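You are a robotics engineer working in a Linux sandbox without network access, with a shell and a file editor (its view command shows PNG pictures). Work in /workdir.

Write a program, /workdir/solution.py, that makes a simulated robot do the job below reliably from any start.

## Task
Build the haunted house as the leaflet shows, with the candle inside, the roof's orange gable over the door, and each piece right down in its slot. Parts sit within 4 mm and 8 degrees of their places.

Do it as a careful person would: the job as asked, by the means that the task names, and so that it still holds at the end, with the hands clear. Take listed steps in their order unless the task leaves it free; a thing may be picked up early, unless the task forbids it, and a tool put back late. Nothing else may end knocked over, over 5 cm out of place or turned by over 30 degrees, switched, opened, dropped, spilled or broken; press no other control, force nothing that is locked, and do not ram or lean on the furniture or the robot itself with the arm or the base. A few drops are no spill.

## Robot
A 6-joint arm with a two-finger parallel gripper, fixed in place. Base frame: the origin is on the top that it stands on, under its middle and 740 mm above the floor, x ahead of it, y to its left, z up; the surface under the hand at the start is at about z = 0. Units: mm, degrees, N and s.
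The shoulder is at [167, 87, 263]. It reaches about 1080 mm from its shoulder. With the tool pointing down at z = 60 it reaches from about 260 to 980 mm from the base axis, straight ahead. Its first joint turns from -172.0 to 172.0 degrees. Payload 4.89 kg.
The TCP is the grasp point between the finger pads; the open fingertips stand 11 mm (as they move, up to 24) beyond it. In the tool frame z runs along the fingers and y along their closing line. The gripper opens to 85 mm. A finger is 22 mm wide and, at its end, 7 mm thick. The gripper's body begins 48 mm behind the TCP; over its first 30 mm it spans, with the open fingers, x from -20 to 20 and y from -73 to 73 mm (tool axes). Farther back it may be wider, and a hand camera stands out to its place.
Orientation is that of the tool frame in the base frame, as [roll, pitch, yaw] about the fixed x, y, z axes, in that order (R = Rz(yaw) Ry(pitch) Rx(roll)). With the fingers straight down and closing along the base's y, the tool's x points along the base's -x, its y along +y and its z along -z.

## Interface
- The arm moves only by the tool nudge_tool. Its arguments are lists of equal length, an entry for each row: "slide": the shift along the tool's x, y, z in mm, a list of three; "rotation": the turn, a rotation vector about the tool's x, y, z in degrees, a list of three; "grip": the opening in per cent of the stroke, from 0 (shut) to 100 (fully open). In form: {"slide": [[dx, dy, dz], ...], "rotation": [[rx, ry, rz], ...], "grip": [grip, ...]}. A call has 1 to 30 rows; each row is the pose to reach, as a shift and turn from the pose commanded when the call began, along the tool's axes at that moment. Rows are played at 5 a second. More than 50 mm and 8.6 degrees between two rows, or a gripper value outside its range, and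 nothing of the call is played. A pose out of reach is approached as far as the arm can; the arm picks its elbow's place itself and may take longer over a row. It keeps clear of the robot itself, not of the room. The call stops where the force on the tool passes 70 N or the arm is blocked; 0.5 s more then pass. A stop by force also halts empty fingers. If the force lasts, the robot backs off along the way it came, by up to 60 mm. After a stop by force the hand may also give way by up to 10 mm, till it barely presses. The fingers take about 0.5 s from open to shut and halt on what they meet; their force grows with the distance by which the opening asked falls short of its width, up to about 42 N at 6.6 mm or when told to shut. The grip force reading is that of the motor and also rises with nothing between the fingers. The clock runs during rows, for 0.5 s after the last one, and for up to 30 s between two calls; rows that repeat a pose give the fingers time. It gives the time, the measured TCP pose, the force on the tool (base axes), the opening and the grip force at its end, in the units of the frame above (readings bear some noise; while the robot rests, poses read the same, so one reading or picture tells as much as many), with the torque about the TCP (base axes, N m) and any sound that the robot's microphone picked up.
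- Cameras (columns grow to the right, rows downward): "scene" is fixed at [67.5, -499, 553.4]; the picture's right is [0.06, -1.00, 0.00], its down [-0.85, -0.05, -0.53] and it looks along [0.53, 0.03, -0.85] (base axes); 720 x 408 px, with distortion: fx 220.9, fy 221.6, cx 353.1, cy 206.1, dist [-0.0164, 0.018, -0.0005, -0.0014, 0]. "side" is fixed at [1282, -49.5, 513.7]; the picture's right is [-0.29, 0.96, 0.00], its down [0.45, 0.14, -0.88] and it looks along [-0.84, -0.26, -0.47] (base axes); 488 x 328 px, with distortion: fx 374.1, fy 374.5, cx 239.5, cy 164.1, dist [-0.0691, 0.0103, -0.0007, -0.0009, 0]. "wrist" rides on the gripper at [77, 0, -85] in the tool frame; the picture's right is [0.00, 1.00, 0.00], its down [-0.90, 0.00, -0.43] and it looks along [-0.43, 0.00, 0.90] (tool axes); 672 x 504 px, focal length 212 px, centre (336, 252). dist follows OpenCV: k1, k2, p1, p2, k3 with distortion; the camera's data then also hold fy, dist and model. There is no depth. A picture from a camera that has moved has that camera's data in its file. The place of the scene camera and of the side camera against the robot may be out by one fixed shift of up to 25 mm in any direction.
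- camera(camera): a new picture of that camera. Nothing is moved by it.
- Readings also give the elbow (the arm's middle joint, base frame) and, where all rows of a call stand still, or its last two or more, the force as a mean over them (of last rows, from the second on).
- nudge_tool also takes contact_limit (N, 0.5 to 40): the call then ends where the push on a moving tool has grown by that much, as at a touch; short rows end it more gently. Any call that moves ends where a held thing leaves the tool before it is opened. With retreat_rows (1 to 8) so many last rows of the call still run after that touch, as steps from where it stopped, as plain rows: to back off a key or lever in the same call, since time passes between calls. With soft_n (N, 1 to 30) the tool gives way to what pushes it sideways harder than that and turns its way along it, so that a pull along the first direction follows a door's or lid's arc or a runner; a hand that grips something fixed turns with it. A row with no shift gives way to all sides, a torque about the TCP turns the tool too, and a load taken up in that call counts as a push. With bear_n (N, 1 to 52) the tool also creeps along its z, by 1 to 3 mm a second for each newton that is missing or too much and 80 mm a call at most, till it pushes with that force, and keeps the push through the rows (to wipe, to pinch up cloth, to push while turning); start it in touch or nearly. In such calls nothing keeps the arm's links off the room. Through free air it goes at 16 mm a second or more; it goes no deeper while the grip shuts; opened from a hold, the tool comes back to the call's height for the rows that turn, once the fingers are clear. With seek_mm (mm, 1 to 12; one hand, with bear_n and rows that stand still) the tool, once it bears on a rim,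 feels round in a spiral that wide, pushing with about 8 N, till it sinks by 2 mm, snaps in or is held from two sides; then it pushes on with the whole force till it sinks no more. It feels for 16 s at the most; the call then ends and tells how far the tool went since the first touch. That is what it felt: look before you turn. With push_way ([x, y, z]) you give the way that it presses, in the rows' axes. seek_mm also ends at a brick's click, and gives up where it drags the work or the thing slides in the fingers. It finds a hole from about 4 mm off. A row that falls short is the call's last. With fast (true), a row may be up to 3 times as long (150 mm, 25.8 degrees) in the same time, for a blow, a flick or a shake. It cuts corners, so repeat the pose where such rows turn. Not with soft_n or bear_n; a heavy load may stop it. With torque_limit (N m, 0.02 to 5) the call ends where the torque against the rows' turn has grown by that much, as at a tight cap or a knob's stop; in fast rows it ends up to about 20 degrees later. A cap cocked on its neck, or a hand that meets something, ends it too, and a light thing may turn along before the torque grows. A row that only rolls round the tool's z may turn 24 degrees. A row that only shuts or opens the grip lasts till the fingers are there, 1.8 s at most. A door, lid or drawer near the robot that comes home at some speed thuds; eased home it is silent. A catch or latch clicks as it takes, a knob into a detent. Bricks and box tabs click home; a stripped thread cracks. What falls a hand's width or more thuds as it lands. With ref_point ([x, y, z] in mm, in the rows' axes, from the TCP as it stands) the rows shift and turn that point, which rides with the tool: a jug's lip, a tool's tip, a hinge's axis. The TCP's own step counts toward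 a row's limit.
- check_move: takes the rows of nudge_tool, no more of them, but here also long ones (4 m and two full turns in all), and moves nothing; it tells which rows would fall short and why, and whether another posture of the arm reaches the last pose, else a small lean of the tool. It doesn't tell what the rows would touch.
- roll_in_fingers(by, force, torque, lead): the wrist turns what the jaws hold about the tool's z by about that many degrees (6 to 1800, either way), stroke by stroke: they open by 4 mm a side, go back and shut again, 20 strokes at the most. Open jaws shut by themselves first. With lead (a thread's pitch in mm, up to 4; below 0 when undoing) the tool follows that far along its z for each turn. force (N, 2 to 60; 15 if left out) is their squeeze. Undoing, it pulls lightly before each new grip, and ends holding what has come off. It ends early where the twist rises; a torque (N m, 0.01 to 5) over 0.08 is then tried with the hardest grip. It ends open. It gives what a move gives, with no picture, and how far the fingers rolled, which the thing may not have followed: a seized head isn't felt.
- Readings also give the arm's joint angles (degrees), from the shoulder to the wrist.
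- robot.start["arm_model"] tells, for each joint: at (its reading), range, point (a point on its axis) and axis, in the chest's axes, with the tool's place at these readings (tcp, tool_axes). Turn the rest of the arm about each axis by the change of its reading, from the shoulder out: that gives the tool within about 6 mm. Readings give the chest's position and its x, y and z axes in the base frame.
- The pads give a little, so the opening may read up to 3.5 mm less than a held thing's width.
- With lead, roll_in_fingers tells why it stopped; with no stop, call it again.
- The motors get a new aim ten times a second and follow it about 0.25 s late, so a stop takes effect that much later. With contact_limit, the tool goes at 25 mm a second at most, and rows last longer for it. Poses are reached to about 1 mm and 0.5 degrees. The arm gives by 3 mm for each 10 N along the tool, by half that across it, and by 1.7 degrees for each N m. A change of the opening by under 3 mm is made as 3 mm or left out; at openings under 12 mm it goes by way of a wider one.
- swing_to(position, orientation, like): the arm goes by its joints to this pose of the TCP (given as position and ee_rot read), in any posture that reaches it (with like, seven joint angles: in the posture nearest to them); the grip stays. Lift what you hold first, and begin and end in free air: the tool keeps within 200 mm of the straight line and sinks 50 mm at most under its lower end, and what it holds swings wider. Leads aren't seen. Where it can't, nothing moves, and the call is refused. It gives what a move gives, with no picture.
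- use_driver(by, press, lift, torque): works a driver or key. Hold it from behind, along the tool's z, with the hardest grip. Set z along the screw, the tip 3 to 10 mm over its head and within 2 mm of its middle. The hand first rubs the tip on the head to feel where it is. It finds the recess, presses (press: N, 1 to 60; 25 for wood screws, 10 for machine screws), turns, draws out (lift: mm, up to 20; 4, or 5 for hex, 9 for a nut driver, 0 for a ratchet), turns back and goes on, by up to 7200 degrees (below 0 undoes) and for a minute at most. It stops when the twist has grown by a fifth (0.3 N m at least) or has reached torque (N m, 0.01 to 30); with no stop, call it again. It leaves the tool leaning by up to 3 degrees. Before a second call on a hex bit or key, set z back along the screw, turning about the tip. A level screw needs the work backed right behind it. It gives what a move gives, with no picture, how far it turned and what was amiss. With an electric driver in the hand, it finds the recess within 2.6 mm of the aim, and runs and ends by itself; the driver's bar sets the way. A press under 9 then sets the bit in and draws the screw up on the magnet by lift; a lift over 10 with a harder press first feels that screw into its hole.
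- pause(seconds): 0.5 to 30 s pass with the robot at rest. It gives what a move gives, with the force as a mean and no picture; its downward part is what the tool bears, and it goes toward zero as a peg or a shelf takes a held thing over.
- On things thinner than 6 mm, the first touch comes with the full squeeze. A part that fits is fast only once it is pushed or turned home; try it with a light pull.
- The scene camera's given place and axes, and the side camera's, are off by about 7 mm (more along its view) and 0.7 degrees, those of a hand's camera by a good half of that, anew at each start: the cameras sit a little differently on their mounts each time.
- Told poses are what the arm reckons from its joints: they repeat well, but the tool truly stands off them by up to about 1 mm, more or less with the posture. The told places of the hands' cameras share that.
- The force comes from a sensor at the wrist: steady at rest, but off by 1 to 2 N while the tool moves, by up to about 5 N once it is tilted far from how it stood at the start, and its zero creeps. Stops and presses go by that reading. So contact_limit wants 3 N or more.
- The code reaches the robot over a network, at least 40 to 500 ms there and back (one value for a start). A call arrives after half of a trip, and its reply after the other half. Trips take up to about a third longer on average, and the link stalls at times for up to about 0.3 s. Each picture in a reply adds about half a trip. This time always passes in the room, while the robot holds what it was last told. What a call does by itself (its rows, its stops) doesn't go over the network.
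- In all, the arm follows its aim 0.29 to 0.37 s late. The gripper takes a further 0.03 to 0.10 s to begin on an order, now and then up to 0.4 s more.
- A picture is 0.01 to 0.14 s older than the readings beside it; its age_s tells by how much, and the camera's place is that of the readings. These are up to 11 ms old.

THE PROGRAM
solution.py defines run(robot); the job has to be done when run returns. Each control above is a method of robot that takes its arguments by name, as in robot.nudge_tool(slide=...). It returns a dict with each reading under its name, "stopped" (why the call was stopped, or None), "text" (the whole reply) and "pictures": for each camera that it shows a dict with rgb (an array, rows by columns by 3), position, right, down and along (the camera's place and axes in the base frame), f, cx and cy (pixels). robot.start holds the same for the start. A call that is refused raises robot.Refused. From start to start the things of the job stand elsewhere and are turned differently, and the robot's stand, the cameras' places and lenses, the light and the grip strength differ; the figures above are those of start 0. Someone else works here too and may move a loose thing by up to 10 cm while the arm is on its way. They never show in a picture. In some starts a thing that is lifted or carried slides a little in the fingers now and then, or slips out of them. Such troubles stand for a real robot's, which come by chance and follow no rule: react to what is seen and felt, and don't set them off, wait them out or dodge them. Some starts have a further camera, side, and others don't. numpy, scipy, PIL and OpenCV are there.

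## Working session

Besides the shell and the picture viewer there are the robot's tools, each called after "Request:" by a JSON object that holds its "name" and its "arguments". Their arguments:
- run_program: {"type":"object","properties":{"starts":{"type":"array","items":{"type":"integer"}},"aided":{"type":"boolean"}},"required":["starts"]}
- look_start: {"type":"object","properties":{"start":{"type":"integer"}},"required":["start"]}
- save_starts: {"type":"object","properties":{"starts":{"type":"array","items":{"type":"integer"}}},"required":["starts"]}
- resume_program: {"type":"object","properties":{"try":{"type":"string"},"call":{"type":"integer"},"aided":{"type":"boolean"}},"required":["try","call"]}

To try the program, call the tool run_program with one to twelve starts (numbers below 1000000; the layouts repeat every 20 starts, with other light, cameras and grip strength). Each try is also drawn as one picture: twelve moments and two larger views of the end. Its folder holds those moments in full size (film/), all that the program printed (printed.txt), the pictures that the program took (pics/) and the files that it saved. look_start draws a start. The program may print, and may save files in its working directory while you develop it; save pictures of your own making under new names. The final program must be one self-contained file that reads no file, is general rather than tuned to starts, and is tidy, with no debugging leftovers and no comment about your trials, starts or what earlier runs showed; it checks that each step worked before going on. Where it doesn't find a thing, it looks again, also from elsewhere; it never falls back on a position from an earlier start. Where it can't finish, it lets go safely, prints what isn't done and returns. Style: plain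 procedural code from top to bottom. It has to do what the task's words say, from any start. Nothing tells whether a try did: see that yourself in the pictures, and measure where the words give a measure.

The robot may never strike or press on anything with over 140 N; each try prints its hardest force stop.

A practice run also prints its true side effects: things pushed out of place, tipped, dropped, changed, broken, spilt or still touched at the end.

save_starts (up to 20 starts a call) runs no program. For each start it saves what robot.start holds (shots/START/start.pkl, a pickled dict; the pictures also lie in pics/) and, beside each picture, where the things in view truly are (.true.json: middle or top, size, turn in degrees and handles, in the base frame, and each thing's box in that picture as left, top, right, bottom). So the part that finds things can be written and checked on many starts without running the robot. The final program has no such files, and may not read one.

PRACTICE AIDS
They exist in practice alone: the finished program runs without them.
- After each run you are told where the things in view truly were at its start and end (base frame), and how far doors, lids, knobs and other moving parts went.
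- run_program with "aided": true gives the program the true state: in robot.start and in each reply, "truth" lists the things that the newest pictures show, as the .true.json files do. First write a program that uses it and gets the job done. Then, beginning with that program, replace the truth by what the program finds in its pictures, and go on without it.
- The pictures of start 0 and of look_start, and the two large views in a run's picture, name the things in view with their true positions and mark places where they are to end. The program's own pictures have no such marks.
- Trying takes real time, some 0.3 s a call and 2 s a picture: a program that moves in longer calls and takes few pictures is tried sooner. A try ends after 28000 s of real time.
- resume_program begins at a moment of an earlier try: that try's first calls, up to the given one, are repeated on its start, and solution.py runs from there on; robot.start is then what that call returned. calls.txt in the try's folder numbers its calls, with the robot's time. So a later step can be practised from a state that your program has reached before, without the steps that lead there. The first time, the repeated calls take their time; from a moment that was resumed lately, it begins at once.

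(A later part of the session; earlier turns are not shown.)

```bash
cd /workdir; cat src/a_geo.py src/b_kit.py
```

```text
"""Builds the haunted house kit in the order of its leaflet.

Every piece is found by matching a drawing of it to the wrist camera's pictures. A grip is
chosen that clears everything near by, the piece is lowered by feel, and its seat is checked
in a new picture. Lengths are in mm, angles in degrees, poses are 4 x 4 matrices.
"""
from contextlib import suppress
from functools import lru_cache
from itertools import islice, product
from types import SimpleNamespace

import cv2
import numpy as np
from numpy.linalg import inv, norm
from scipy.optimize import least_squares
from scipy.spatial.transform import Rotation


# ---------------------------------------------------------------- poses

def shift(x=0.0, y=0.0, z=0.0):
    pose = np.eye(4)
    pose[:3, 3] = x, y, z
    return pose


def turn(x=0.0, y=0.0, z=0.0):
    """The pose that turns by this rotation vector."""
    pose = np.eye(4)
    pose[:3, :3] = Rotation.from_rotvec([x, y, z], degrees=True).as_matrix()
    return pose


def rotation_vector(pose):
    return Rotation.from_matrix(pose[:3, :3]).as_rotvec(degrees=True)


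def moved(pose, points):
    return points @ pose[:3, :3].T + pose[:3, 3]


def heading(pose):
    return np.degrees(np.arctan2(pose[1, 0], pose[0, 0]))


def apart(item, pose, other):
    """How far the item's middle moves, and how far it turns, from one pose to the other."""
    return norm(moved(pose, item.middle) - moved(other, item.middle)), norm(rotation_vector(inv(pose) @ other))


def slant(pose):
    """How far a pose's z axis is from the vertical."""
    return np.degrees(np.arccos(np.clip(pose[2, 2], -1, 1)))


# ---------------------------------------------------------------- shapes

def mirrored(*half):
    """A symmetric outline from the x, z pairs of its right half."""
    half = np.reshape(half, (-1, 2)).astype(float)
    return np.vstack([half, half[half[:, 0] > 0][::-1] * [-1, 1]])


def oblong(x, y, length, width):
    return np.array([x, y]) + np.array([[-1, -1], [1, -1], [1, 1], [-1, 1]]) * [length / 2, width / 2]


def oval(x, y, length, width, corners=24):
    angles = np.arange(corners) * 2 * np.pi / corners
    return np.column_stack([x + length / 2 * np.cos(angles), y + width / 2 * np.sin(angles)])


def edge_samples(start, end, normals, spacing, round_only=False):
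    """Points along an edge, each with its direction and the normals of the two faces beside it."""
    length = norm(end - start)
    count = max(1, round(length / spacing))
    return [[*(start + (end - start) * (i + 0.5) / count), *(end - start) / length,
             *normals[0], *normals[1], round_only] for i in range(count)]


def mark(outline, level, axis, side, spacing=3):
    """The edges of something drawn on, or cut into, a face."""
    corners = np.insert(outline, axis, level, axis=1)
    normal = np.eye(3)[axis] * side
    return [sample for start, end in zip(corners, np.roll(corners, -1, axis=0))
            for sample in edge_samples(start, end, (normal, normal), spacing)]


def prism(outline, low, high, axis=1, spacing=3):
    """An outline drawn out along one axis, with its edges and a map of the distance from it."""
    if cv2.contourArea(outline.astype(np.float32), oriented=True) < 0:
        outline = outline[::-1]
    along = np.roll(outline, -1, axis=0) - outline
    sides = np.insert(along[:, ::-1] * [1, -1] / norm(along, axis=1)[:, None], axis, 0, axis=1)
    ends = [np.insert(outline, axis, level, axis=1) for level in (low, high)]
    edges = []
    for i, side in enumerate(sides):
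        for corners, sign in zip(ends, (-1, 1)):
            edges += edge_samples(corners[i], corners[(i + 1) % len(sides)],
                                  (side, sign * np.eye(3)[axis]), spacing)
        edges += edge_samples(ends[0][i], ends[1][i], (side, sides[i - 1]), spacing,
                              side @ sides[i - 1] > 0.85)
    origin = outline.min(axis=0) - 30
    inside = np.zeros((2 * np.ptp(outline, axis=0) + 121).astype(int)[::-1], np.uint8)
    cv2.fillPoly(inside, [np.round((outline - origin) * 32).astype(np.int32)], 1, shift=4)
    distance = (cv2.distanceTransform(1 - inside, cv2.DIST_L2, 5)
                - cv2.distanceTransform(inside, cv2.DIST_L2, 5) + inside) / 2
    corners = np.vstack(ends)
    return SimpleNamespace(axis=axis, origin=origin, distance=distance, edges=edges,
                           corners=corners, low=corners.min(axis=0), high=corners.max(axis=0))


def block(x, y, length, width, low, high, spacing=3):
    return prism(oblong(x, y, length, width), low, high, 2, spacing)


def solid_distance(solid, points):
    """How far points lie outside a prism; below 0 inside it."""
    flat = (np.delete(points, solid.axis, axis=-1) - solid.origin) * 2
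    cell = np.clip(np.round(flat), 0, np.array(solid.distance.shape[::-1]) - 1).astype(int)
    across = solid.distance[cell[..., 1], cell[..., 0]] + np.maximum(norm(flat - cell, axis=-1) - 1, 0) / 2
    depth = points[..., solid.axis]
    beyond = np.maximum(solid.low[solid.axis] - depth, depth - solid.high[solid.axis])
    return np.hypot(np.maximum(across, 0), np.maximum(beyond, 0)) + np.minimum(np.maximum(across, beyond), 0)


def thing(name, solids, marks=(), unpainted=(), also_found=(), **more):
    """A rigid thing made of prisms; its pose stays None until it has been seen."""
    edges = np.array([e for solid in solids for e in solid.edges] + list(marks))
    corners = np.vstack([solid.corners for solid in solids])
    low, high = corners.min(axis=0), corners.max(axis=0)
    inner = np.random.default_rng(0).uniform(low, high, (1500, 3))
    for patch in unpainted:
        inner = inner[solid_distance(patch, inner) > 1]
    inner = inner[np.min([solid_distance(solid, inner) for solid in solids], axis=0) < -1.2][:40]
    return SimpleNamespace(name=name, solids=solids, edges=edges, corners=corners, inner=inner, pose=None,
                           surface=np.vstack([edges[:, :3], corners]), middle=(low + high) / 2,
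                           also_found=also_found, **more)


def placed(item, pose):
    """A copy of a thing at another pose."""
    return SimpleNamespace(**{**vars(item), "pose": pose})


def grounded(piece, attitude):
    """The piece in this attitude, resting on the table with its middle over the origin."""
    x, y, _ = moved(attitude, piece.middle)
    return shift(-x, -y, -moved(attitude, piece.corners)[:, 2].min()) @ attitude


def distance_to(item, points):
    local = moved(inv(item.pose), points)
    return np.min([solid_distance(solid, local) for solid in item.solids], axis=0)


def gap_between(mover, items, enough):
    """The least gap between a thing and these others, up to `enough`."""
    own, least = moved(mover.pose, mover.surface), enough
    for item in items:
        theirs = moved(item.pose, item.surface)
        for body, bounds, points in ((item, theirs, own), (mover, own, theirs)):
            near = ((points > bounds.min(axis=0) - enough) & (points < bounds.max(axis=0) + enough)).all(axis=1)
            if near.any():
                least = min(least, distance_to(body, points[near]).min())
    return least


def clearance(mover, items, enough=30.0):
    """The least gap between a thing and the others or the table, up to `enough`."""
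    return min(gap_between(mover, items, enough), moved(mover.pose, mover.corners)[:, 2].min())


def open_share(items, points, eye):
    """How much of the way from the eye to each point these things leave open, from 0 to 1."""
    share = np.ones(len(points))
    for item in items:
        start, way = moved(inv(item.pose), eye), (points - eye) @ item.pose[:3, :3] + 1e-9
        for solid in item.solids:
            bounds = np.sort([(solid.low + 0.3 - start) / way, (solid.high - 0.3 - start) / way], axis=0)
            enter, leave = np.maximum(bounds[0].max(axis=1), 0), np.minimum(bounds[1].min(axis=1), share)
            near = np.flatnonzero(enter < leave)
            steps = np.linspace(enter[near], leave[near], 26)[1:-1]
            inside = solid_distance(solid, start + steps[..., None] * way[near]) < -0.3
            share[near] = np.where(inside, steps, share[near]).min(axis=0)
    return share


def hidden(items, points, eye):
    return open_share(items, points, eye) < 1


def fingertip(opening):
    """How far the fingertips stand beyond the TCP at this opening."""
    return np.sqrt(57.5 ** 2 - (opening / 2 - 5.7) ** 2) - 33


@lru_cache(maxsize=None)
def hand(opening):
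    """The gripper with its camera and the wrist, in the tool's frame."""
    y, z = opening / 2, fingertip(opening)
    pad = np.array([[y, z], [y + 7.5, z], [y + 9, z - 38], [y, z - 38]])
    links = np.array([[y + 1, z - 38], [y + 26, z - 39], [y + 32, z - 46], [66 + y / 7, -78],
                      [60 + y / 7, -92], [5, -92], [5, -72]])
    solids = [prism(pad * [side, 1], -11, 11, 0) for side in (-1, 1)]
    solids += [prism(links * [side, 1], -17, 17, 0, 6) for side in (-1, 1)]
    solids += [block(0, 0, 40, 60, -110, -50, 6), block(-42, 0, 22, 54, -128, -92, 6),
               block(80, 0, 32, 46, -124, -88, 6), block(50, 0, 30, 14, -140, -106, 6),
               prism(oval(0, 0, 78, 78), -200, -110, 2, 12),
               prism(oval(0, 0, 116, 116), -300, -200, 2, 20)]
    return thing("hand", solids)


@lru_cache(maxsize=None)
def jaws(opening):
    """The part of the hand that its own camera sees."""
    return thing("jaws", hand(opening).solids[:5])


# ---------------------------------------------------------------- the kit
# A piece's frame has z up and x along its face, with the origin in the middle of the edge it stands on.
# The plinth's and the board's frames have x to the right and y to the back, seen from the door.

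THICK = 5.0
BOARD_TOP, HOLDER_TOP, PLINTH_TOP = 6.0, 18.0, 24.0
FLIP = turn(x=180)


def grips(width, frame, leans, bite, cost=0, yaws=(0, 180)):
    """Ways to pinch along a frame's y axis, the fingertips reaching `bite` beyond its origin."""
    return [SimpleNamespace(width=width, cost=cost, sink=0, exact=True,
                            pose=frame @ turn(z=yaw) @ FLIP @ turn(y=lean) @ shift(z=bite - fingertip(width)))
            for lean in leans for yaw in yaws]


def by_faces(*points):
    """Grips on both faces of a flat piece, from all round; the first point is the preferred one."""
    return [grip for i, (x, z) in enumerate(points)
            for grip in grips(THICK, shift(x, 0, z), range(0, 360, 15 if i else 10), 14, 25 * bool(i))]


def by_edges(width, z, spin=0, cost=40):
    """Grips across a flat piece, from all round."""
    return grips(width, shift(z=z) @ turn(y=spin) @ turn(z=90), range(0, 360, 15), 11, cost)


def by_rim(sheet):
    """Grips on both faces all along a flat piece's rim, for when it has come to lie anyhow."""
    rim = [edge for edge in sheet.edges if edge[1] > 2][::6]
    return [grip for x, _, z, _, _, _, out, _, up, *_ in rim
            for leans, bite, cost in (((0, 30, -30, 60, -60), 14, 260), ((0,), 7, 420))
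            for grip in grips(THICK, shift(x, 0, z) @ turn(y=np.degrees(np.arctan2(out, up))) @ shift(z=-bite / 2),
                              leans, bite / 2, cost)]


def opposite_edges(sheet, pad):
    """Where pads this wide can pinch a flat piece's rim: frames with their widths and lengths of contact."""
    steps = np.arange(-90, 91)
    grid = np.array([[[x, 0, z] for z in steps] for x in steps])
    for spin in range(0, 180, 15):
        frame = shift(*(sheet.low + sheet.high) / 2) @ turn(y=spin)
        inside = solid_distance(sheet, moved(frame, grid)) < 0
        for middle in range(pad // 2, len(steps) - pad // 2, 5):
            band = inside[:, middle - pad // 2:middle + pad // 2 + 1]
            filled = np.flatnonzero(band.any(axis=1))
            gaps = np.diff(filled, prepend=-99, append=999) > 15
            for left, right in product(filled[gaps[:-1]], filled[gaps[1:]]):
                sides = band[left:left + 2].any(axis=0), band[right - 1:right + 1].any(axis=0)
                contact = (sides[0] & sides[1])[1:-1].sum()
                if 8 < right - left < 78 and contact > 1 and all(side.sum() > 6 or not side[::pad].any() for side in sides):
                    yield frame @ shift((left + right) / 2 - 90, 0, middle - 90) @ turn(z=90), right - left + 1, contact


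def off_a_surface(sheet):
    """Shallow grips across a flat piece, with the ends of the pads or, leaning, with a corner of each."""
    ways = []
    for pad, leans in ((22, (0,)), (10, (30, -30, 45, -45, 57, -57))):
        for frame, width, contact in opposite_edges(sheet, pad):
            square = abs(frame[:3, 1]).max() > 0.999 and contact > 5
            cost = 60 + 0.6 * norm(frame[:3, 3] - (sheet.low + sheet.high) / 2) + 8 * max(9 - contact, 0)
            for face, lean, yaw in product((90, -90), leans if square or pad == 22 or contact == 9 else (), (0, 180)):
                pose = (frame @ turn(y=face) @ shift(z=-THICK / 2) @ turn(z=yaw) @ FLIP @ turn(y=lean)
                        @ shift(11 * np.sign(lean), 0, -fingertip(width)))
                ways.append(SimpleNamespace(width=width, sink=4, cost=cost + 100 * (not square), exact=square, pose=pose))
    return ways


def flat(name, colour, outline, drawn, grips, stands=(), pinched=None, **more):
    """A piece cut from plywood and painted alike on both faces; `pinched` is its rim as the pads meet it."""
    sheet = prism(outline, -THICK / 2, THICK / 2, spacing=2.5)
    rim = sheet if pinched is None else prism(pinched, -THICK / 2, THICK / 2)
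    marks = [e for side in (-1, 1) for shape in drawn for e in mark(shape, side * THICK / 2, 1, side)]
    return thing(name, [sheet], marks, [prism(shape, -9, 9) for shape in drawn], colour=colour, flat=True,
                 alike=[np.eye(4), turn(z=180)], rests=[turn(x=90), turn(x=-90), *stands],
                 grips=grips + by_rim(sheet) + off_a_surface(rim), **more)


def make_plinth():
    slots = [(-66, -13, 16.4), (-14, -13, 16.4), (-66, 63, 16.4), (-14, 63, 16.4), (79, 35, 18.4),
             (60, -34, 14.4), (100, -66, 22.4), (-88, -68, 30.4), (8, -68, 30.4)]
    drawn = [oblong(x, y, length, 5.4) for x, y, length in slots] + [oval(-40, 25, 38, 38)]
    drawn += [oval(x, y, 14, 12, 12) for x, y in ((-40.5, -26.4), (-37.5, -42.1), (-40.5, -57.8), (-37.5, -73.4))]
    return thing("plinth", [block(0, 0, 250, 170, BOARD_TOP, PLINTH_TOP, 5)],
                 [e for shape in drawn for e in mark(shape, PLINTH_TOP, 2, 1, 4)], colour=(74, 79, 63),
                 flat=False, rests=[np.eye(4)])


def make_board():
    """The board with the holders that the flat pieces are supplied in."""
    holders = [(-215, 135, 82), (-360, 135, 82), (-215, 50, 60), (-360, 50, 60), (-190, -30, 44), (-285, -30, 44),
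               (-375, -30, 36), (205, -40, 23), (300, -40, 28), (375, 130, 32), (375, 40, 36)]
    solids = [block(x, y, length, 19, BOARD_TOP, HOLDER_TOP, 5) for x, y, length in holders]
    solids += [block(-290, -95, 23, 23, BOARD_TOP, HOLDER_TOP, 5), block(0, 20, 860, 320, 0, BOARD_TOP, 10)]
    return thing("board", solids, colour=None)


def make_leaflet():
    """The room to leave for the leaflet on its easel behind the board, and for the wall behind that."""
    return thing("leaflet", [prism(np.array([[192.0, 0], [390, 0], [390, 270]]), -215, 265, 0, 12),
                             prism(oblong(440, 350, 100, 700), -800, 800, 0, 200)], colour=None)


def make_stand():
    """The robot's own stand, foot and mast, in the base frame."""
    solids = [block(7.5, -42.5, 285, 345, 74, 100, 10), prism(oval(0, 0, 230, 230), 0, 74, 2, 30),
              prism(oval(60, 0, 150, 150), 100, 200, 2, 30), prism(oval(-95, -175, 60, 60, 12), 100, 800, 2, 30)]
    return placed(thing("stand", solids, colour=(60, 60, 62)), np.eye(4))


def make_pieces(plinth):
    """The pieces in the leaflet's order. Each has a seat on its base, and holders that it fits, its own first."""
    gable = (0, 135.4, 37, 95, 39.5, 82, 40.3, 74, 40.3, 39, 45.7, 39, 45.7, 84.8, 56, 73.5, 56, 0,
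             34, 0, 34, -8.4, 32, -11.4, 20, -11.4, 18, -8.4, 18, 0)
    gable_grips = by_faces((0, 97), (0, 62), (-28, 22), (28, 22)) + by_edges(76, 93) + by_edges(76, 99)
    gable_holders = [shift(-215, 135, HOLDER_TOP), shift(-360, 135, HOLDER_TOP)]
    rails = [shift(-215, 50, BOARD_TOP), shift(-360, 50, BOARD_TOP)]
    candle = thing("candle", [prism(oval(0, 0, 36, 36), 0, 33.3, 2), prism(oval(0, 0, 6, 6, 12), 39, 48, 2)],
                   colour=(215, 200, 167), flat=False, alike=[turn(z=z) for z in range(0, 360, 90)],
                   rests=[np.eye(4)], also_found=[turn(y=90)], base=plinth, seat=shift(-40, 25, 12), holders=[],
                   grips=grips(36, shift(z=26), (0,), 8.5, 0, range(0, 360, 15))
                   + grips(36, shift(z=17), (-135, -90, -45, 45, 90, 135), 8, 20, range(0, 360, 15)))
    door_wall = flat("door wall", (74, 46, 90), mirrored(*gable, 12, 0, 12, 37, 0, 48),
                     [oval(0, 76, 24, 24), oblong(-26, 30, 14, 22), oblong(26, 30, 14, 22)],
                     base=plinth, seat=shift(-40, -13, PLINTH_TOP), holders=gable_holders, grips=gable_grips)
    window_wall = flat("window wall", (90, 85, 86), mirrored(*gable), [oblong(0, 45, 26, 38)],
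                       base=plinth, seat=shift(-40, 63, PLINTH_TOP), holders=gable_holders[::-1], grips=gable_grips)
    side_walls = [flat(f"{side} wall", (63, 84, 37),
                       mirrored(52, 78, 52, 0, 44, 0, 40.7, 6, 40.7, 39, 35.3, 39, 35.3, 6, 32, 0),
                       [oblong(-16, 39.5, 16, 26), oblong(16, 39.5, 16, 26)],
                       base=plinth, seat=shift(x, 25, PLINTH_TOP) @ turn(z=-90),
                       holders=[rail @ stood for rail in rails[::order]
                                for stood in (np.eye(4), shift(-39, 0, 52) @ turn(y=90), shift(39, 0, 52) @ turn(y=-90))],
                       stands=[np.eye(4), turn(y=90), turn(y=-90)],
                       grips=by_faces((0, 46), (-20, 50), (20, 50), (0, 28)) + by_edges(78, 39, 90))
                  for side, x, order in (("right", 3, 1), ("left", -83, -1))]
    panels = [shift(48 * side, y, 24) @ turn(y=48 * side) @ turn(x=90) for side in (-1, 1) for y in (-32, 0, 32)]
    roof = thing("roof", [prism(mirrored(9, 91.6, 9, 71, 73, 0, 66.5, 0, 0, 73.5), -58, 58, spacing=4)],
                 mark(oblong(0, 36, 9.4, 9.4), 91.6, 2, 1) + mark(oblong(0, -40, 9.4, 5.4), 91.6, 2, 1)
                 + [e for side in (-1, 1) for e in mark(mirrored(0, 73.5, 20, 51.5), 58 * side, 1, side)],
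                 colour=(45, 42, 43), flat=False, alike=[np.eye(4)],
                 rests=[np.eye(4), turn(x=90), turn(x=-90), turn(y=125), turn(y=-125)],
                 base=plinth, seat=shift(-40, 25, 84.3), holders=[],
                 grips=grips(18, shift(z=83) @ turn(z=90), range(-30, 31, 10), 9.5)
                 + [grip for y in (-35, 35) for grip in grips(18, shift(0, y, 83) @ turn(z=90), range(-90, 91, 15), 2, 40)]
                 + [grip for panel in panels for grip in grips(THICK, panel, range(0, 360, 15), 10, 40)])
    bat = flat("bat", (40, 36, 37),
               mirrored(0, 35, 2, 35, 4, 40, 6, 32, 8, 30, 19, 38, 35, 34, 33, 21, 26, 22, 20, 17, 13, 20, 6.5, 15,
                        6, 0, 4.5, 0, 4.5, -6, 3, -9), [oval(x, 26.5, 4.4, 4.4, 8) for x in (-2.6, 2.6)],
               base=roof, seat=shift(0, -40, 91.6), holders=[shift(205, -40, HOLDER_TOP)],
               grips=by_faces((0, 22), (-18, 27), (18, 27)) + by_edges(69, 28) + by_edges(12, 5))
    stripes = [e for side in (-1, 1) for z in (8, 17.5, 27) for e in mark(oblong(0, z, 19, 4.7), 10 * side, 0, side)]
    chimney = thing("chimney", [block(0, 0, 24.6, 24.6, 30.6, 35.5), block(0, 0, 20, 20, 0, 30.6),
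                                block(0, 0, 9, 9, -10, 0)],
                    stripes, colour=(134, 66, 50), flat=False, alike=[np.eye(4), turn(z=180)],
                    rests=[turn(y=85.5) @ turn(z=z) for z in range(0, 360, 90)], also_found=[np.eye(4), np.eye(4), FLIP],
                    base=roof, seat=shift(0, 36, 91.6), holders=[shift(-290, -95, HOLDER_TOP) @ turn(z=z) for z in (0, 90)],
                    grips=[grip for width, z, leans, bite, cost in (
                        (24.6, 26, (0, 15, -15), 14, 0), (24.6, 32, range(0, 360, 15), 3, 30),
                        (20, 15, (90, -90), 7, 30), (20, 12, range(60, 301, 15), 1, 60), (20, 15, (90, -90), -3, 160),
                        (9, -12, (90, -90), 4, 200))
                        for grip in grips(width, shift(z=z), leans, bite, cost, range(0, 360, 90))]
                    + [grip for bite, cost in ((5, 120), (0, 160))
                       for grip in grips(45.5, shift(z=12.75) @ turn(x=90), range(0, 360, 15), bite, cost)])
    trunk = flat("trunk", (70, 48, 31),
                 mirrored(2.7, 37, 2.7, 68, 5, 73, 10, 72, 11, 65, 22, 66, 28, 86, 34, 84, 30, 64, 41, 62, 40, 55,
                          25, 56, 11, 50, 11, 16, 17, 0, 9, 0, 9, -8.4, 7, -11.4), [],
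                 base=plinth, seat=shift(79, 35, PLINTH_TOP), holders=[shift(375, 130, HOLDER_TOP)],
                 grips=by_faces((0, 40), (0, 14), (-22, 61), (22, 61)) + by_edges(22, 32))
    crown = flat("crown", (105, 78, 46),
                 mirrored(0, 124, 5, 120, 7.5, 82.5, 18.7, 85.3, 22.5, 105, 28.5, 104, 27, 86, 39, 84.5, 38, 78,
                          23, 78, 10, 66, 11, 13, 17, 0, 4.5, 0, 2.7, 3, 2.7, 37), [],
                 base=plinth, seat=shift(79, 35, PLINTH_TOP) @ turn(z=-90),
                 holders=[shift(375, 40, BOARD_TOP), *rails],
                 grips=by_faces((0, 100), (0, 72), (0, 45), (0, 18)) + by_edges(20.5, 52) + by_edges(21, 30))
    gravestone = flat("gravestone", (110, 105, 100),
                      mirrored(0, 42, 6, 40.8, 11.3, 37.3, 14.8, 32, 16, 26, 16, 0, 11, 0, 11, -8.4, 9, -11.4),
                      [mirrored(2, 34.5, 2, 28.5, 7.5, 28.5, 7.5, 24.5, 2, 24.5, 2, 11)],
                      base=plinth, seat=shift(100, -66, PLINTH_TOP), holders=[shift(-375, -30, HOLDER_TOP)],
                      grips=by_faces((0, 22), (0, 30), (0, 5)) + by_edges(32, 22) + by_edges(32, 12))
    ghost = flat("ghost", (156, 150, 135),
                 mirrored(0, 56, 5.4, 55, 10, 52, 13, 47.4, 14, 42, 14, 29.5, 19, 32, 21, 28.5, 14.3, 18.5,
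                          17, 0, 7, 0, 7, -8.4, 5, -11.4), [oval(x, z, 5, 7, 8) for x, z in ((-5, 41), (5, 41), (0, 31))],
                 pinched=mirrored(0, 56, 5.4, 55, 10, 52, 13, 47.4, 19, 32, 21, 28.5, 17, 0, 7, 0, 7, -8.4, 5, -11.4),
                 base=plinth, seat=shift(60, -34, PLINTH_TOP), holders=[shift(300, -40, HOLDER_TOP), *trunk.holders],
                 grips=by_faces((-4, 40), (4, 40), (0, 28), (0, 10)) + by_edges(41, 28))
    fence_holders = [shift(-190, -30, HOLDER_TOP), shift(-285, -30, HOLDER_TOP)]
    fences = [flat(f"{side} fence", (141, 71, 26),
                   mirrored(0, 41, 4, 35, 4, 29, 9, 29, 9, 35, 13, 41, 17, 35, 17, 29, 22, 29, 22, 35, 26, 41,
                            30, 35, 30, 0, 15, 0, 15, -8.4, 13, -11.4),
                   [oblong(x, 15, 5, 15) for x in (-19.5, -6.5, 6.5, 19.5)],
                   base=plinth, seat=shift(x, -68, PLINTH_TOP), holders=fence_holders[::order],
                   grips=by_faces((0, 21), (-16, 21), (16, 21)) + by_edges(60, 19, cost=0))
              for side, x, order in (("right", 8, 1), ("left", -88, -1))]
    house = [candle, door_wall, window_wall, *side_walls, roof]
    pieces = [*house, bat, chimney, trunk, crown, gravestone, ghost, *fences]
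    for i, piece in enumerate(pieces):
        piece.after = [trunk] if piece is crown else house[:i] if i < len(house) + 2 else []
        piece.rests, piece.also_found = ([grounded(piece, way) for way in ways] for ways in (piece.rests, piece.also_found))
    return pieces
```

```bash
cd /workdir; cat src/c_vision.py
```

```text
# ---------------------------------------------------------------- pictures

SLIDING = np.array([30, 30, 0, 0, 0, 15])      # how far x, y, z and the turns about them may be out
ROCKING = np.array([30, 30, 10, 20, 20, 15])
NUDGED = np.array([3, 3, 0, 0, 0, 0])
BETWEEN_PADS = np.array([30, 0, 30, 0, 20, 0])
DIRECTIONS = 8


def gradients(rgb):
    return [cv2.Sobel(rgb, -1, dx, 1 - dx, ksize=1) / 2 for dx in (1, 0)]


def make_view(picture, mount, tint, gripper):
    """A wrist picture with its camera's pose and the weakest edge that stands out from its grain."""
    told = camera_pose(picture)
    rgb = cv2.GaussianBlur(picture["rgb"].astype(np.float32), (0, 0), 0.6) / tint
    grain = np.percentile(norm(np.dstack(gradients(rgb)), axis=2), 25)
    return SimpleNamespace(told=told, pose=told @ mount, rgb=rgb, gripper=gripper, weakest=max(3 * grain, 2.5),
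                           focal=picture["f"], centre=np.array([picture["cx"], picture["cy"]]),
                           size=np.array(rgb.shape[1::-1]))


def project(view, points):
    local = moved(inv(view.pose), points)
    return view.centre + view.focal * local[..., :2] / np.maximum(local[..., 2:], 1)


def in_picture(view, pixels, margin=4):
    return ((pixels > margin) & (pixels < view.size - 1 - margin)).all(axis=-1)


def sample(image, pixels):
    return cv2.remap(image, pixels.astype(np.float32), None, cv2.INTER_CUBIC, borderMode=cv2.BORDER_REPLICATE)


def facing(edges, eyes):
    """For each eye, the edges that it can see: the outline of a round part, else those of a face turned to it."""
    first, second = (eyes @ edges[:, i:i + 3].T - (edges[:, :3] * edges[:, i:i + 3]).sum(axis=1) for i in (6, 9))
    return np.where(edges[:, 12] > 0, first * second < 0, np.maximum(first, second) > 0.12 * norm(eyes, axis=1)[:, None])


def seen_edges(item, pose, view, others=()):
    """The item's visible edge points, their pixels, and the directions across the edges there."""
    eye = view.pose[:3, 3]
    edges = item.edges[facing(item.edges, moved(inv(pose), eye[None]))[0]]
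    points = moved(pose, edges[:, :3])
    pixels = project(view, points)
    along = project(view, moved(pose, edges[:, :3] + edges[:, 3:6])) - pixels
    length = norm(along, axis=1)
    keep = in_picture(view, pixels) & (length > 0.15) & ~hidden([placed(item, pose), *others], points, eye)
    return edges[keep, :3], pixels[keep], along[keep][:, ::-1] * [1, -1] / length[keep, None]


def edges_in_view(item, views, others):
    return sum(len(seen_edges(item, item.pose, view, [view.gripper, *others])[0]) for view in views)


def nearest_edges(view, pixels, normals, reach):
    """How many pixels along its normal each point is from an edge in the picture, and its strength."""
    steps = np.arange(-reach - 0.5, reach + 0.6, 0.5)
    line = pixels[:, None] + normals[:, None] * steps[:, None]
    across, down = ((sample(view.rgb, line + step) - sample(view.rgb, line - step)) / 2 for step in np.eye(2))
    u, v = normals[:, None, :1], normals[:, None, 1:]
    strength, aslant = norm(across * u + down * v, axis=2), norm(across * v - down * u, axis=2)
    before, here, after = strength[:, :-2], strength[:, 1:-1], strength[:, 2:]
    peaks = (here >= before) & (here > after) & (here > view.weakest) & (here > 1.3 * aslant[:, 1:-1])
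    merit = peaks * np.sqrt(here) * np.exp(-(steps[1:-1] / reach) ** 2)
    best = np.arange(len(pixels)), merit.argmax(axis=1)
    bend = np.minimum(before[best] - 2 * here[best] + after[best], -1e-6)
    offsets = steps[1:-1][best[1]] + np.clip(0.25 * (before[best] - after[best]) / bend, -0.5, 0.5)
    return offsets, here[best] * peaks[best]


def edge_pairs(item, pose, view, others, reach):
    """Model points matched with edges in the picture: points, edge pixels, normals and weights."""
    points, pixels, normals = seen_edges(item, pose, view, [view.gripper, *others])
    if len(points) == 0:
        return points, pixels, normals, np.zeros(0)
    offsets, strength = nearest_edges(view, pixels, normals, reach)
    return points, pixels + normals * offsets[:, None], normals, strength / (strength + view.weakest)


def misfit(view, pose, pairs):
    points, pixels, normals, weights = pairs
    return ((project(view, moved(pose, points)) - pixels) * normals).sum(axis=1) * weights


def agreement(item, pose, views, others):
    """The share of the item's visible edges that the pictures show just where they should be."""
    found = total = 0
    for view in views:
        points, pixels, normals, weights = edge_pairs(item, pose, view, others, 1.5)
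        offsets = misfit(view, pose, (points, pixels, normals, 1))
        found += ((weights > 0) * np.exp(-(offsets / 0.9) ** 2)).sum()
        total += len(points)
    return found / max(total, 25)


def adjusted(pose, middle, change):
    """The pose after a shift, and a turn about the thing's middle."""
    frame = shift(*moved(pose, middle))
    return frame @ shift(*change[:3]) @ turn(*change[3:]) @ inv(frame) @ pose


def refine(item, pose, views, others, freedom, reaches=(3, 2, 1.5, 1.5)):
    """Pulls a pose onto the edges in the pictures; returns it with how well it agrees."""
    spread = np.diag(freedom)[:, freedom > 0]
    for reach in reaches:
        pairs = [edge_pairs(item, pose, view, others, reach) for view in views]

        def errors(change):
            trial = adjusted(pose, item.middle, spread @ change)
            return np.concatenate([misfit(v, trial, p) for v, p in zip(views, pairs)] + [2 * change])

        change = least_squares(errors, np.zeros(spread.shape[1]), loss="soft_l1", f_scale=reach / 8, max_nfev=12).x
        pose = adjusted(pose, item.middle, spread @ change)
    return pose, agreement(item, pose, views, others)


def calibrate(plinth, views):
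    """Finds the plinth's pose together with how the camera truly sits on its mount."""
    start, found = plinth.pose, np.zeros(9)

    def apply(values):
        mount = shift(*values[:3]) @ turn(*values[3:6])
        for view in views:
            view.pose = view.told @ mount
        plinth.pose = start @ shift(*values[6:8]) @ turn(z=values[8])
        return mount

    for reach in (12, 8, 5, 3, 2, 1.5, 1.5):
        pairs = [edge_pairs(plinth, plinth.pose, view, [], reach) for view in views]

        def errors(values):
            apply(values)
            return np.concatenate([misfit(v, plinth.pose, p) for v, p in zip(views, pairs)]
                                  + [values[:3] / 20, values[3:6] / 2])

        found = least_squares(errors, found, loss="soft_l1", f_scale=reach / 8).x
        mount = apply(found)
    return mount, agreement(plinth, plinth.pose, views, [])


def edges_as_seen(item, pose, view):
    """An item's edge points in the tool's frame, as drawn and as the picture shows them, with their normals."""
    points, pixels, normals = seen_edges(item, pose, view, [view.gripper])
    offsets, strength = nearest_edges(view, pixels, normals, 5)
    drawn = moved(inv(view.pose) @ pose, points)
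    seen = drawn + np.insert(normals, 2, 0, axis=1) * offsets[:, None] * drawn[:, 2:] / view.focal
    return *(moved(inv(view.gripper.pose) @ view.pose, local)[strength > 0] for local in (drawn, seen)), normals[strength > 0]


def off_centre(views):
    """How far along the tool's y the middle between the pads is seen from the TCP."""
    drawn, seen, normals = map(np.vstack, zip(*(edges_as_seen(view.gripper, view.gripper.pose, view) for view in views)))
    pads = (drawn[:, 2] > -25) & (abs(normals[:, 0]) > 0.8)
    sides = [(seen - drawn)[pads & (drawn[:, 1] * side > 0), 1] for side in (-1, 1)]
    return np.mean([np.median(side) for side in sides]) if min(map(len, sides)) > 5 else 0.0


def colour_cast(plinth, views):
    """How much too strong the pictures' red, green and blue are, going by the plinth's paint."""
    points = moved(plinth.pose, plinth.inner)
    seen = np.vstack([sample(view.rgb, project(view, points)[None])[0] for view in views])
    tint = np.clip(np.median(seen / plinth.colour / (seen / plinth.colour).mean(axis=1)[:, None], axis=0), 0.8, 1.25)
    return tint.astype(np.float32)


def likeness(rgb, colour):
    """How much each pixel looks like this paint, from 0 to 1, in brighter or dimmer light."""
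    def tones(values):
        red, green, blue = np.moveaxis(np.log(np.maximum(values, 0) + 5), -1, 0)
        return red - blue, green - (red + blue) / 2, (red + green + blue) / 3

    (warm, green, light), (own_warm, own_green, own_light) = tones(rgb), tones(np.array(colour, np.float32))
    return np.exp(-((warm - own_warm) / (0.2 + 0.25 * abs(own_warm))) ** 2
                  - ((green - own_green) / (0.08 + 0.25 * abs(own_green))) ** 2 - ((light - own_light) / 0.8) ** 2)


def lookalikes(item, others):
    """The things that an item does not stand out against."""
    return [other for other in others
            if other.name == "leaflet" or other.colour and likeness(np.array(other.colour), item.colour) > 0.15]


def edge_maps(view):
    """For each of a few directions, how clearly an edge runs across it at or next to each pixel."""
    across, down = gradients(view.rgb)
    maps = np.zeros((DIRECTIONS, *view.rgb.shape[:2]), np.float32)
    for i in range(DIRECTIONS):
        u, v = float(np.cos(np.pi * i / DIRECTIONS)), float(np.sin(np.pi * i / DIRECTIONS))
        excess = np.maximum(norm(across * u + down * v, axis=2) - norm(across * v - down * u, axis=2) - view.weakest / 3, 0)
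        maps[i] = cv2.dilate(excess / (excess + 1.5 * view.weakest), np.ones((2, 2)))
    return maps


def direction_layers(u, v):
    return np.round(np.arctan2(v, u) * (DIRECTIONS / np.pi)).astype(int) % DIRECTIONS


def nearest_pixels(view, x, y, z):
    """The rows and columns for points given in the camera's frame."""
    scale = np.float32(view.focal) / np.maximum(z, 1)
    return [np.clip(along * scale + np.float32(view.centre[i] + 0.5), 0, view.size[i] - 1).astype(int)
            for i, along in ((1, y), (0, x))]


def painted_share(item, pose, views, others):
    """How well the colour inside the item's outline suits it."""
    values = []
    for view in views:
        points = moved(pose, item.inner)
        pixels = project(view, points)
        free = in_picture(view, pixels) & ~hidden([view.gripper, *others], points, view.pose[:3, 3])
        values += list(likeness(sample(view.rgb, pixels[None])[0], item.colour)[free])
    return np.mean(values) if values else 0.0


def clues_for(item, view, others):
    """Maps of a picture: how far the view is open, and the paint and edges that known things do not explain."""
    columns, rows = np.meshgrid(*(np.arange(1, size, 3) for size in view.size))
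    rays = np.column_stack([(np.dstack([columns, rows]).reshape(-1, 2) - view.centre) / view.focal, np.ones(rows.size)])
    eye, ways = view.pose[:3, 3], rays @ view.pose[:3, :3].T
    to_table = eye[2] / np.maximum(-ways[:, 2], 0.2)
    ends = eye + ways * to_table[:, None]
    maps = to_table * open_share([view.gripper, *others], ends, eye), hidden(lookalikes(item, others), ends, eye)
    depth, taken = (cv2.resize(np.float32(values.reshape(rows.shape)), view.size, interpolation=cv2.INTER_NEAREST)
                    for values in maps)
    depth[[0, -1]] = depth[:, [0, -1]] = 0
    paint = likeness(view.rgb, item.colour) * (1 - 0.8 * cv2.dilate(taken, np.ones((3, 3))))
    known = np.ones((DIRECTIONS, *depth.shape), np.uint8)
    for other in others:
        _, pixels, normals = seen_edges(other, other.pose, view, [rest for rest in others if rest is not other])
        for (pixel, (u, v)), veer in product(zip(pixels, normals), (-1, 0, 1)):
            stroke = np.round(pixel + [[3 * v, -3 * u], [-3 * v, 3 * u]]).astype(int)
            cv2.line(known[(direction_layers(u, v) + veer) % DIRECTIONS], *stroke, 2, 3)
    sharp = edge_maps(view) / known
    colour = cv2.blur(paint, (2, 2)) - 0.6 * cv2.blur(paint, (121, 121))
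    return SimpleNamespace(view=view, depth=depth, sharp=np.uint8(255 * sharp), edges=None, colour=colour - 0.15,
                           promise=np.maximum(colour, 0) * cv2.blur(sharp.max(axis=0), (11, 11)))


def outstanding(layers, blur):
    """Blurred edge maps, less what is usual in their neighbourhood."""
    kernel = np.ones((2 * blur + 1, 2 * blur + 1))
    layers = (cv2.blur(np.float32(layer) + cv2.dilate(layer, kernel), kernel.shape) / 510 for layer in layers)
    return np.array([np.float16(layer - 0.8 * cv2.blur(layer, (19, 19)) - 0.04) for layer in layers])


def rough_scores(item, poses, clues):
    """A quick score by edges and colour for the item at each of many poses."""
    edges = item.edges[np.linspace(0, len(item.edges) - 1, 110).astype(int)].astype(np.float32)
    points = np.insert(np.vstack([edges[:, :3], item.inner[:24]]), 3, 1, axis=1).astype(np.float32).T
    count, scores = len(edges), np.zeros(len(poses))
    for batch, clue in product(np.array_split(np.arange(len(poses)), len(poses) // 500 + 1), clues):
        local = (inv(clue.view.pose) @ poses[batch])[:, :3].astype(np.float32)
        x, y, z = (local[:, i] @ points for i in range(3))
        dx, dy, dz = (local[:, i, :3] @ edges[:, 3:6].T for i in range(3))
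        eyes = -np.einsum("nij,ni->nj", local[:, :, :3], local[:, :, 3])
        turned_to = facing(edges, eyes)
        rows, columns = nearest_pixels(clue.view, x, y, z)
        visible = z < clue.depth[rows, columns] + 4
        layers = direction_layers(dy * z[:, :count] - dz * y[:, :count], dz * x[:, :count] - dx * z[:, :count])
        outline = np.float32(clue.edges[layers, rows[:, :count], columns[:, :count]]) * (visible[:, :count] & turned_to)
        colour = clue.colour[rows[:, count:], columns[:, count:]] * visible[:, count:]
        shown = 0.25 + 0.75 * abs(eyes[:, 1]) / norm(eyes, axis=1) if item.flat else 1
        scores[batch] += shown * (outline.sum(axis=1) / (turned_to.sum(axis=1) + 1) + 0.4 * colour.mean(axis=1))
    return scores / len(clues)


def floor_heights(items, points):
    """The height of the level surface under each point: the table's, the board's or the plinth's."""
    heights = np.zeros(len(points))
    for item in items:
        if top := {"board": BOARD_TOP, "plinth": PLINTH_TOP}.get(item.name):
            heights = np.maximum(heights, top * (distance_to(item, points * [1, 1, 0] + [0, 0, top - 1]) < 0))
    return heights


def first_guesses(item, centre, reach, clues, others, tumbled, random):
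    """Poses on spots that have the item's colour: at rest on a level floor or, if it has tumbled, anyhow."""
    spots = random.uniform([-reach, -reach, 0], [reach, reach, 200 if tumbled else 60], (100000, 3)) + [*centre[:2], 0]
    weights, seen = np.exp(-spots[:, 2] / 60), False
    for clue in clues:
        local = moved(inv(clue.view.pose), spots).T
        pixels = tuple(nearest_pixels(clue.view, *local))
        visible = local[2] < clue.depth[pixels]
        weights, seen = weights * np.where(visible, clue.promise[pixels] + 0.01, 0.03) ** 1.5, seen | visible
    spots = random.choice(spots, 24000 if tumbled else 5000, p=weights * seen / (weights * seen).sum())
    poses = random.choice([*item.rests, *item.also_found], len(spots))
    poses[:, :3] = Rotation.from_euler("z", random.uniform(0, 7, (len(spots), 1))).as_matrix() @ poses[:, :3]
    poses[:, 2, 3] += floor_heights(others, spots)
    anyhow = random.random(len(spots)) < 0.7 * tumbled
    poses[anyhow, :3, :3] = Rotation.from_quat(random.normal(size=(anyhow.sum(), 4))).as_matrix()
    offsets = spots - np.einsum("nij,nj->ni", poses[:, :3, :3], random.choice(item.inner, len(spots)))
    poses[:, :2, 3], poses[anyhow, 2, 3] = offsets[:, :2], offsets[anyhow, 2]
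    return np.float32(poses), anyhow


def vacant(item, others):
    """Whether a thing could be at its pose, which it cannot deep inside another thing or right on its twin."""
    middle = moved(item.pose, item.middle)
    return clearance(item, others, 5) > -7 and all(norm(moved(other.pose, other.middle) - middle) > 8
                                                   for other in others if other.colour == item.colour)


def climb(item, poses, anyhow, clues, others, stages):
    """Lets many guesses climb toward a good match; returns the best poses with their fits, best first."""
    random, views = np.random.default_rng(0), [clue.view for clue in clues]
    radius = norm(item.corners - item.middle, axis=1).max()
    for count, stride, blur in ((5000, 7, 3), (2000, 4, 2), (600, 2, 1), (120, 1, 0), (16, 0.7, 0))[-stages:]:
        for clue in clues:
            clue.edges = outstanding(clue.sharp, blur)
        scores = rough_scores(item, poses, clues)
        order = np.argsort(-scores)
        cells = np.round(np.hstack([poses[order, :3, 3], poses[order, :3, 2] * radius, anyhow[order, None] * 99]) / 12)
        best = order[np.sort(np.unique(cells, axis=0, return_index=True)[1])[:count]]
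        poses, scores, anyhow = np.float64(poses[best]), scores[best], anyhow[best]
        for _ in range(25):
            steps = random.normal(size=(len(poses), 6)) * stride * random.uniform(0.2, 1, (len(poses), 1))
            steps[~anyhow, 2:5] = 0
            trials = poses.copy()
            trials[:, :3, :3] = Rotation.from_rotvec(1.5 * steps[:, 3:] / radius).as_matrix() @ poses[:, :3, :3]
            trials[:, :3, 3] += steps[:, :3] + (poses - trials)[:, :3, :3] @ item.middle
            trial_scores = rough_scores(item, trials, clues)
            poses[trial_scores > scores] = trials[trial_scores > scores]
            scores = np.maximum(scores, trial_scores)
    results = [refine(item, pose, views, others, SLIDING if item.name == "plinth" else ROCKING) for pose in poses]
    scores = rough_scores(item, np.array([pose for pose, _ in results]), clues) * [fit ** 2 for _, fit in results]
    return [results[i][::-1] for i in np.argsort(-scores) if vacant(placed(item, results[i][0]), others)]


def search(item, centre, reach, views, others, tumbled=True):
    """The best poses for a thing round this place, with their fits."""
    random, clues = np.random.default_rng(0), [clues_for(item, view, others) for view in views]
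    batches = [first_guesses(item, centre, reach, clues, others, tumbled, random) for _ in range(10)]
    return climb(item, *map(np.concatenate, zip(*batches)), clues, others, 5)


def search_along(item, slots, views, others):
    """The best poses for a flat piece that has tipped over along one of these slots."""
    random, count = np.random.default_rng(0), 60000
    turns = Rotation.from_euler("yxz", random.uniform([-180, -5, -6], [180, 5, 6], (count, 3)), degrees=True)
    poses = np.tile(np.eye(4), (count, 1, 1))
    poses[:, :3, :3] = turns.as_matrix()
    poses[:, :3, 3] = random.uniform([-25, -1, -10], [25, 1, 12], (count, 3)) - turns.apply(random.choice(item.surface, count))
    poses = np.concatenate([slot @ poses for slot in slots])
    poses = poses[(poses[:, 2, :3] @ item.corners.T + poses[:, 2, 3:]).min(axis=1) > -4]
    return climb(item, poses, np.ones(len(poses), bool), [clues_for(item, view, others) for view in views], others, 3)
```

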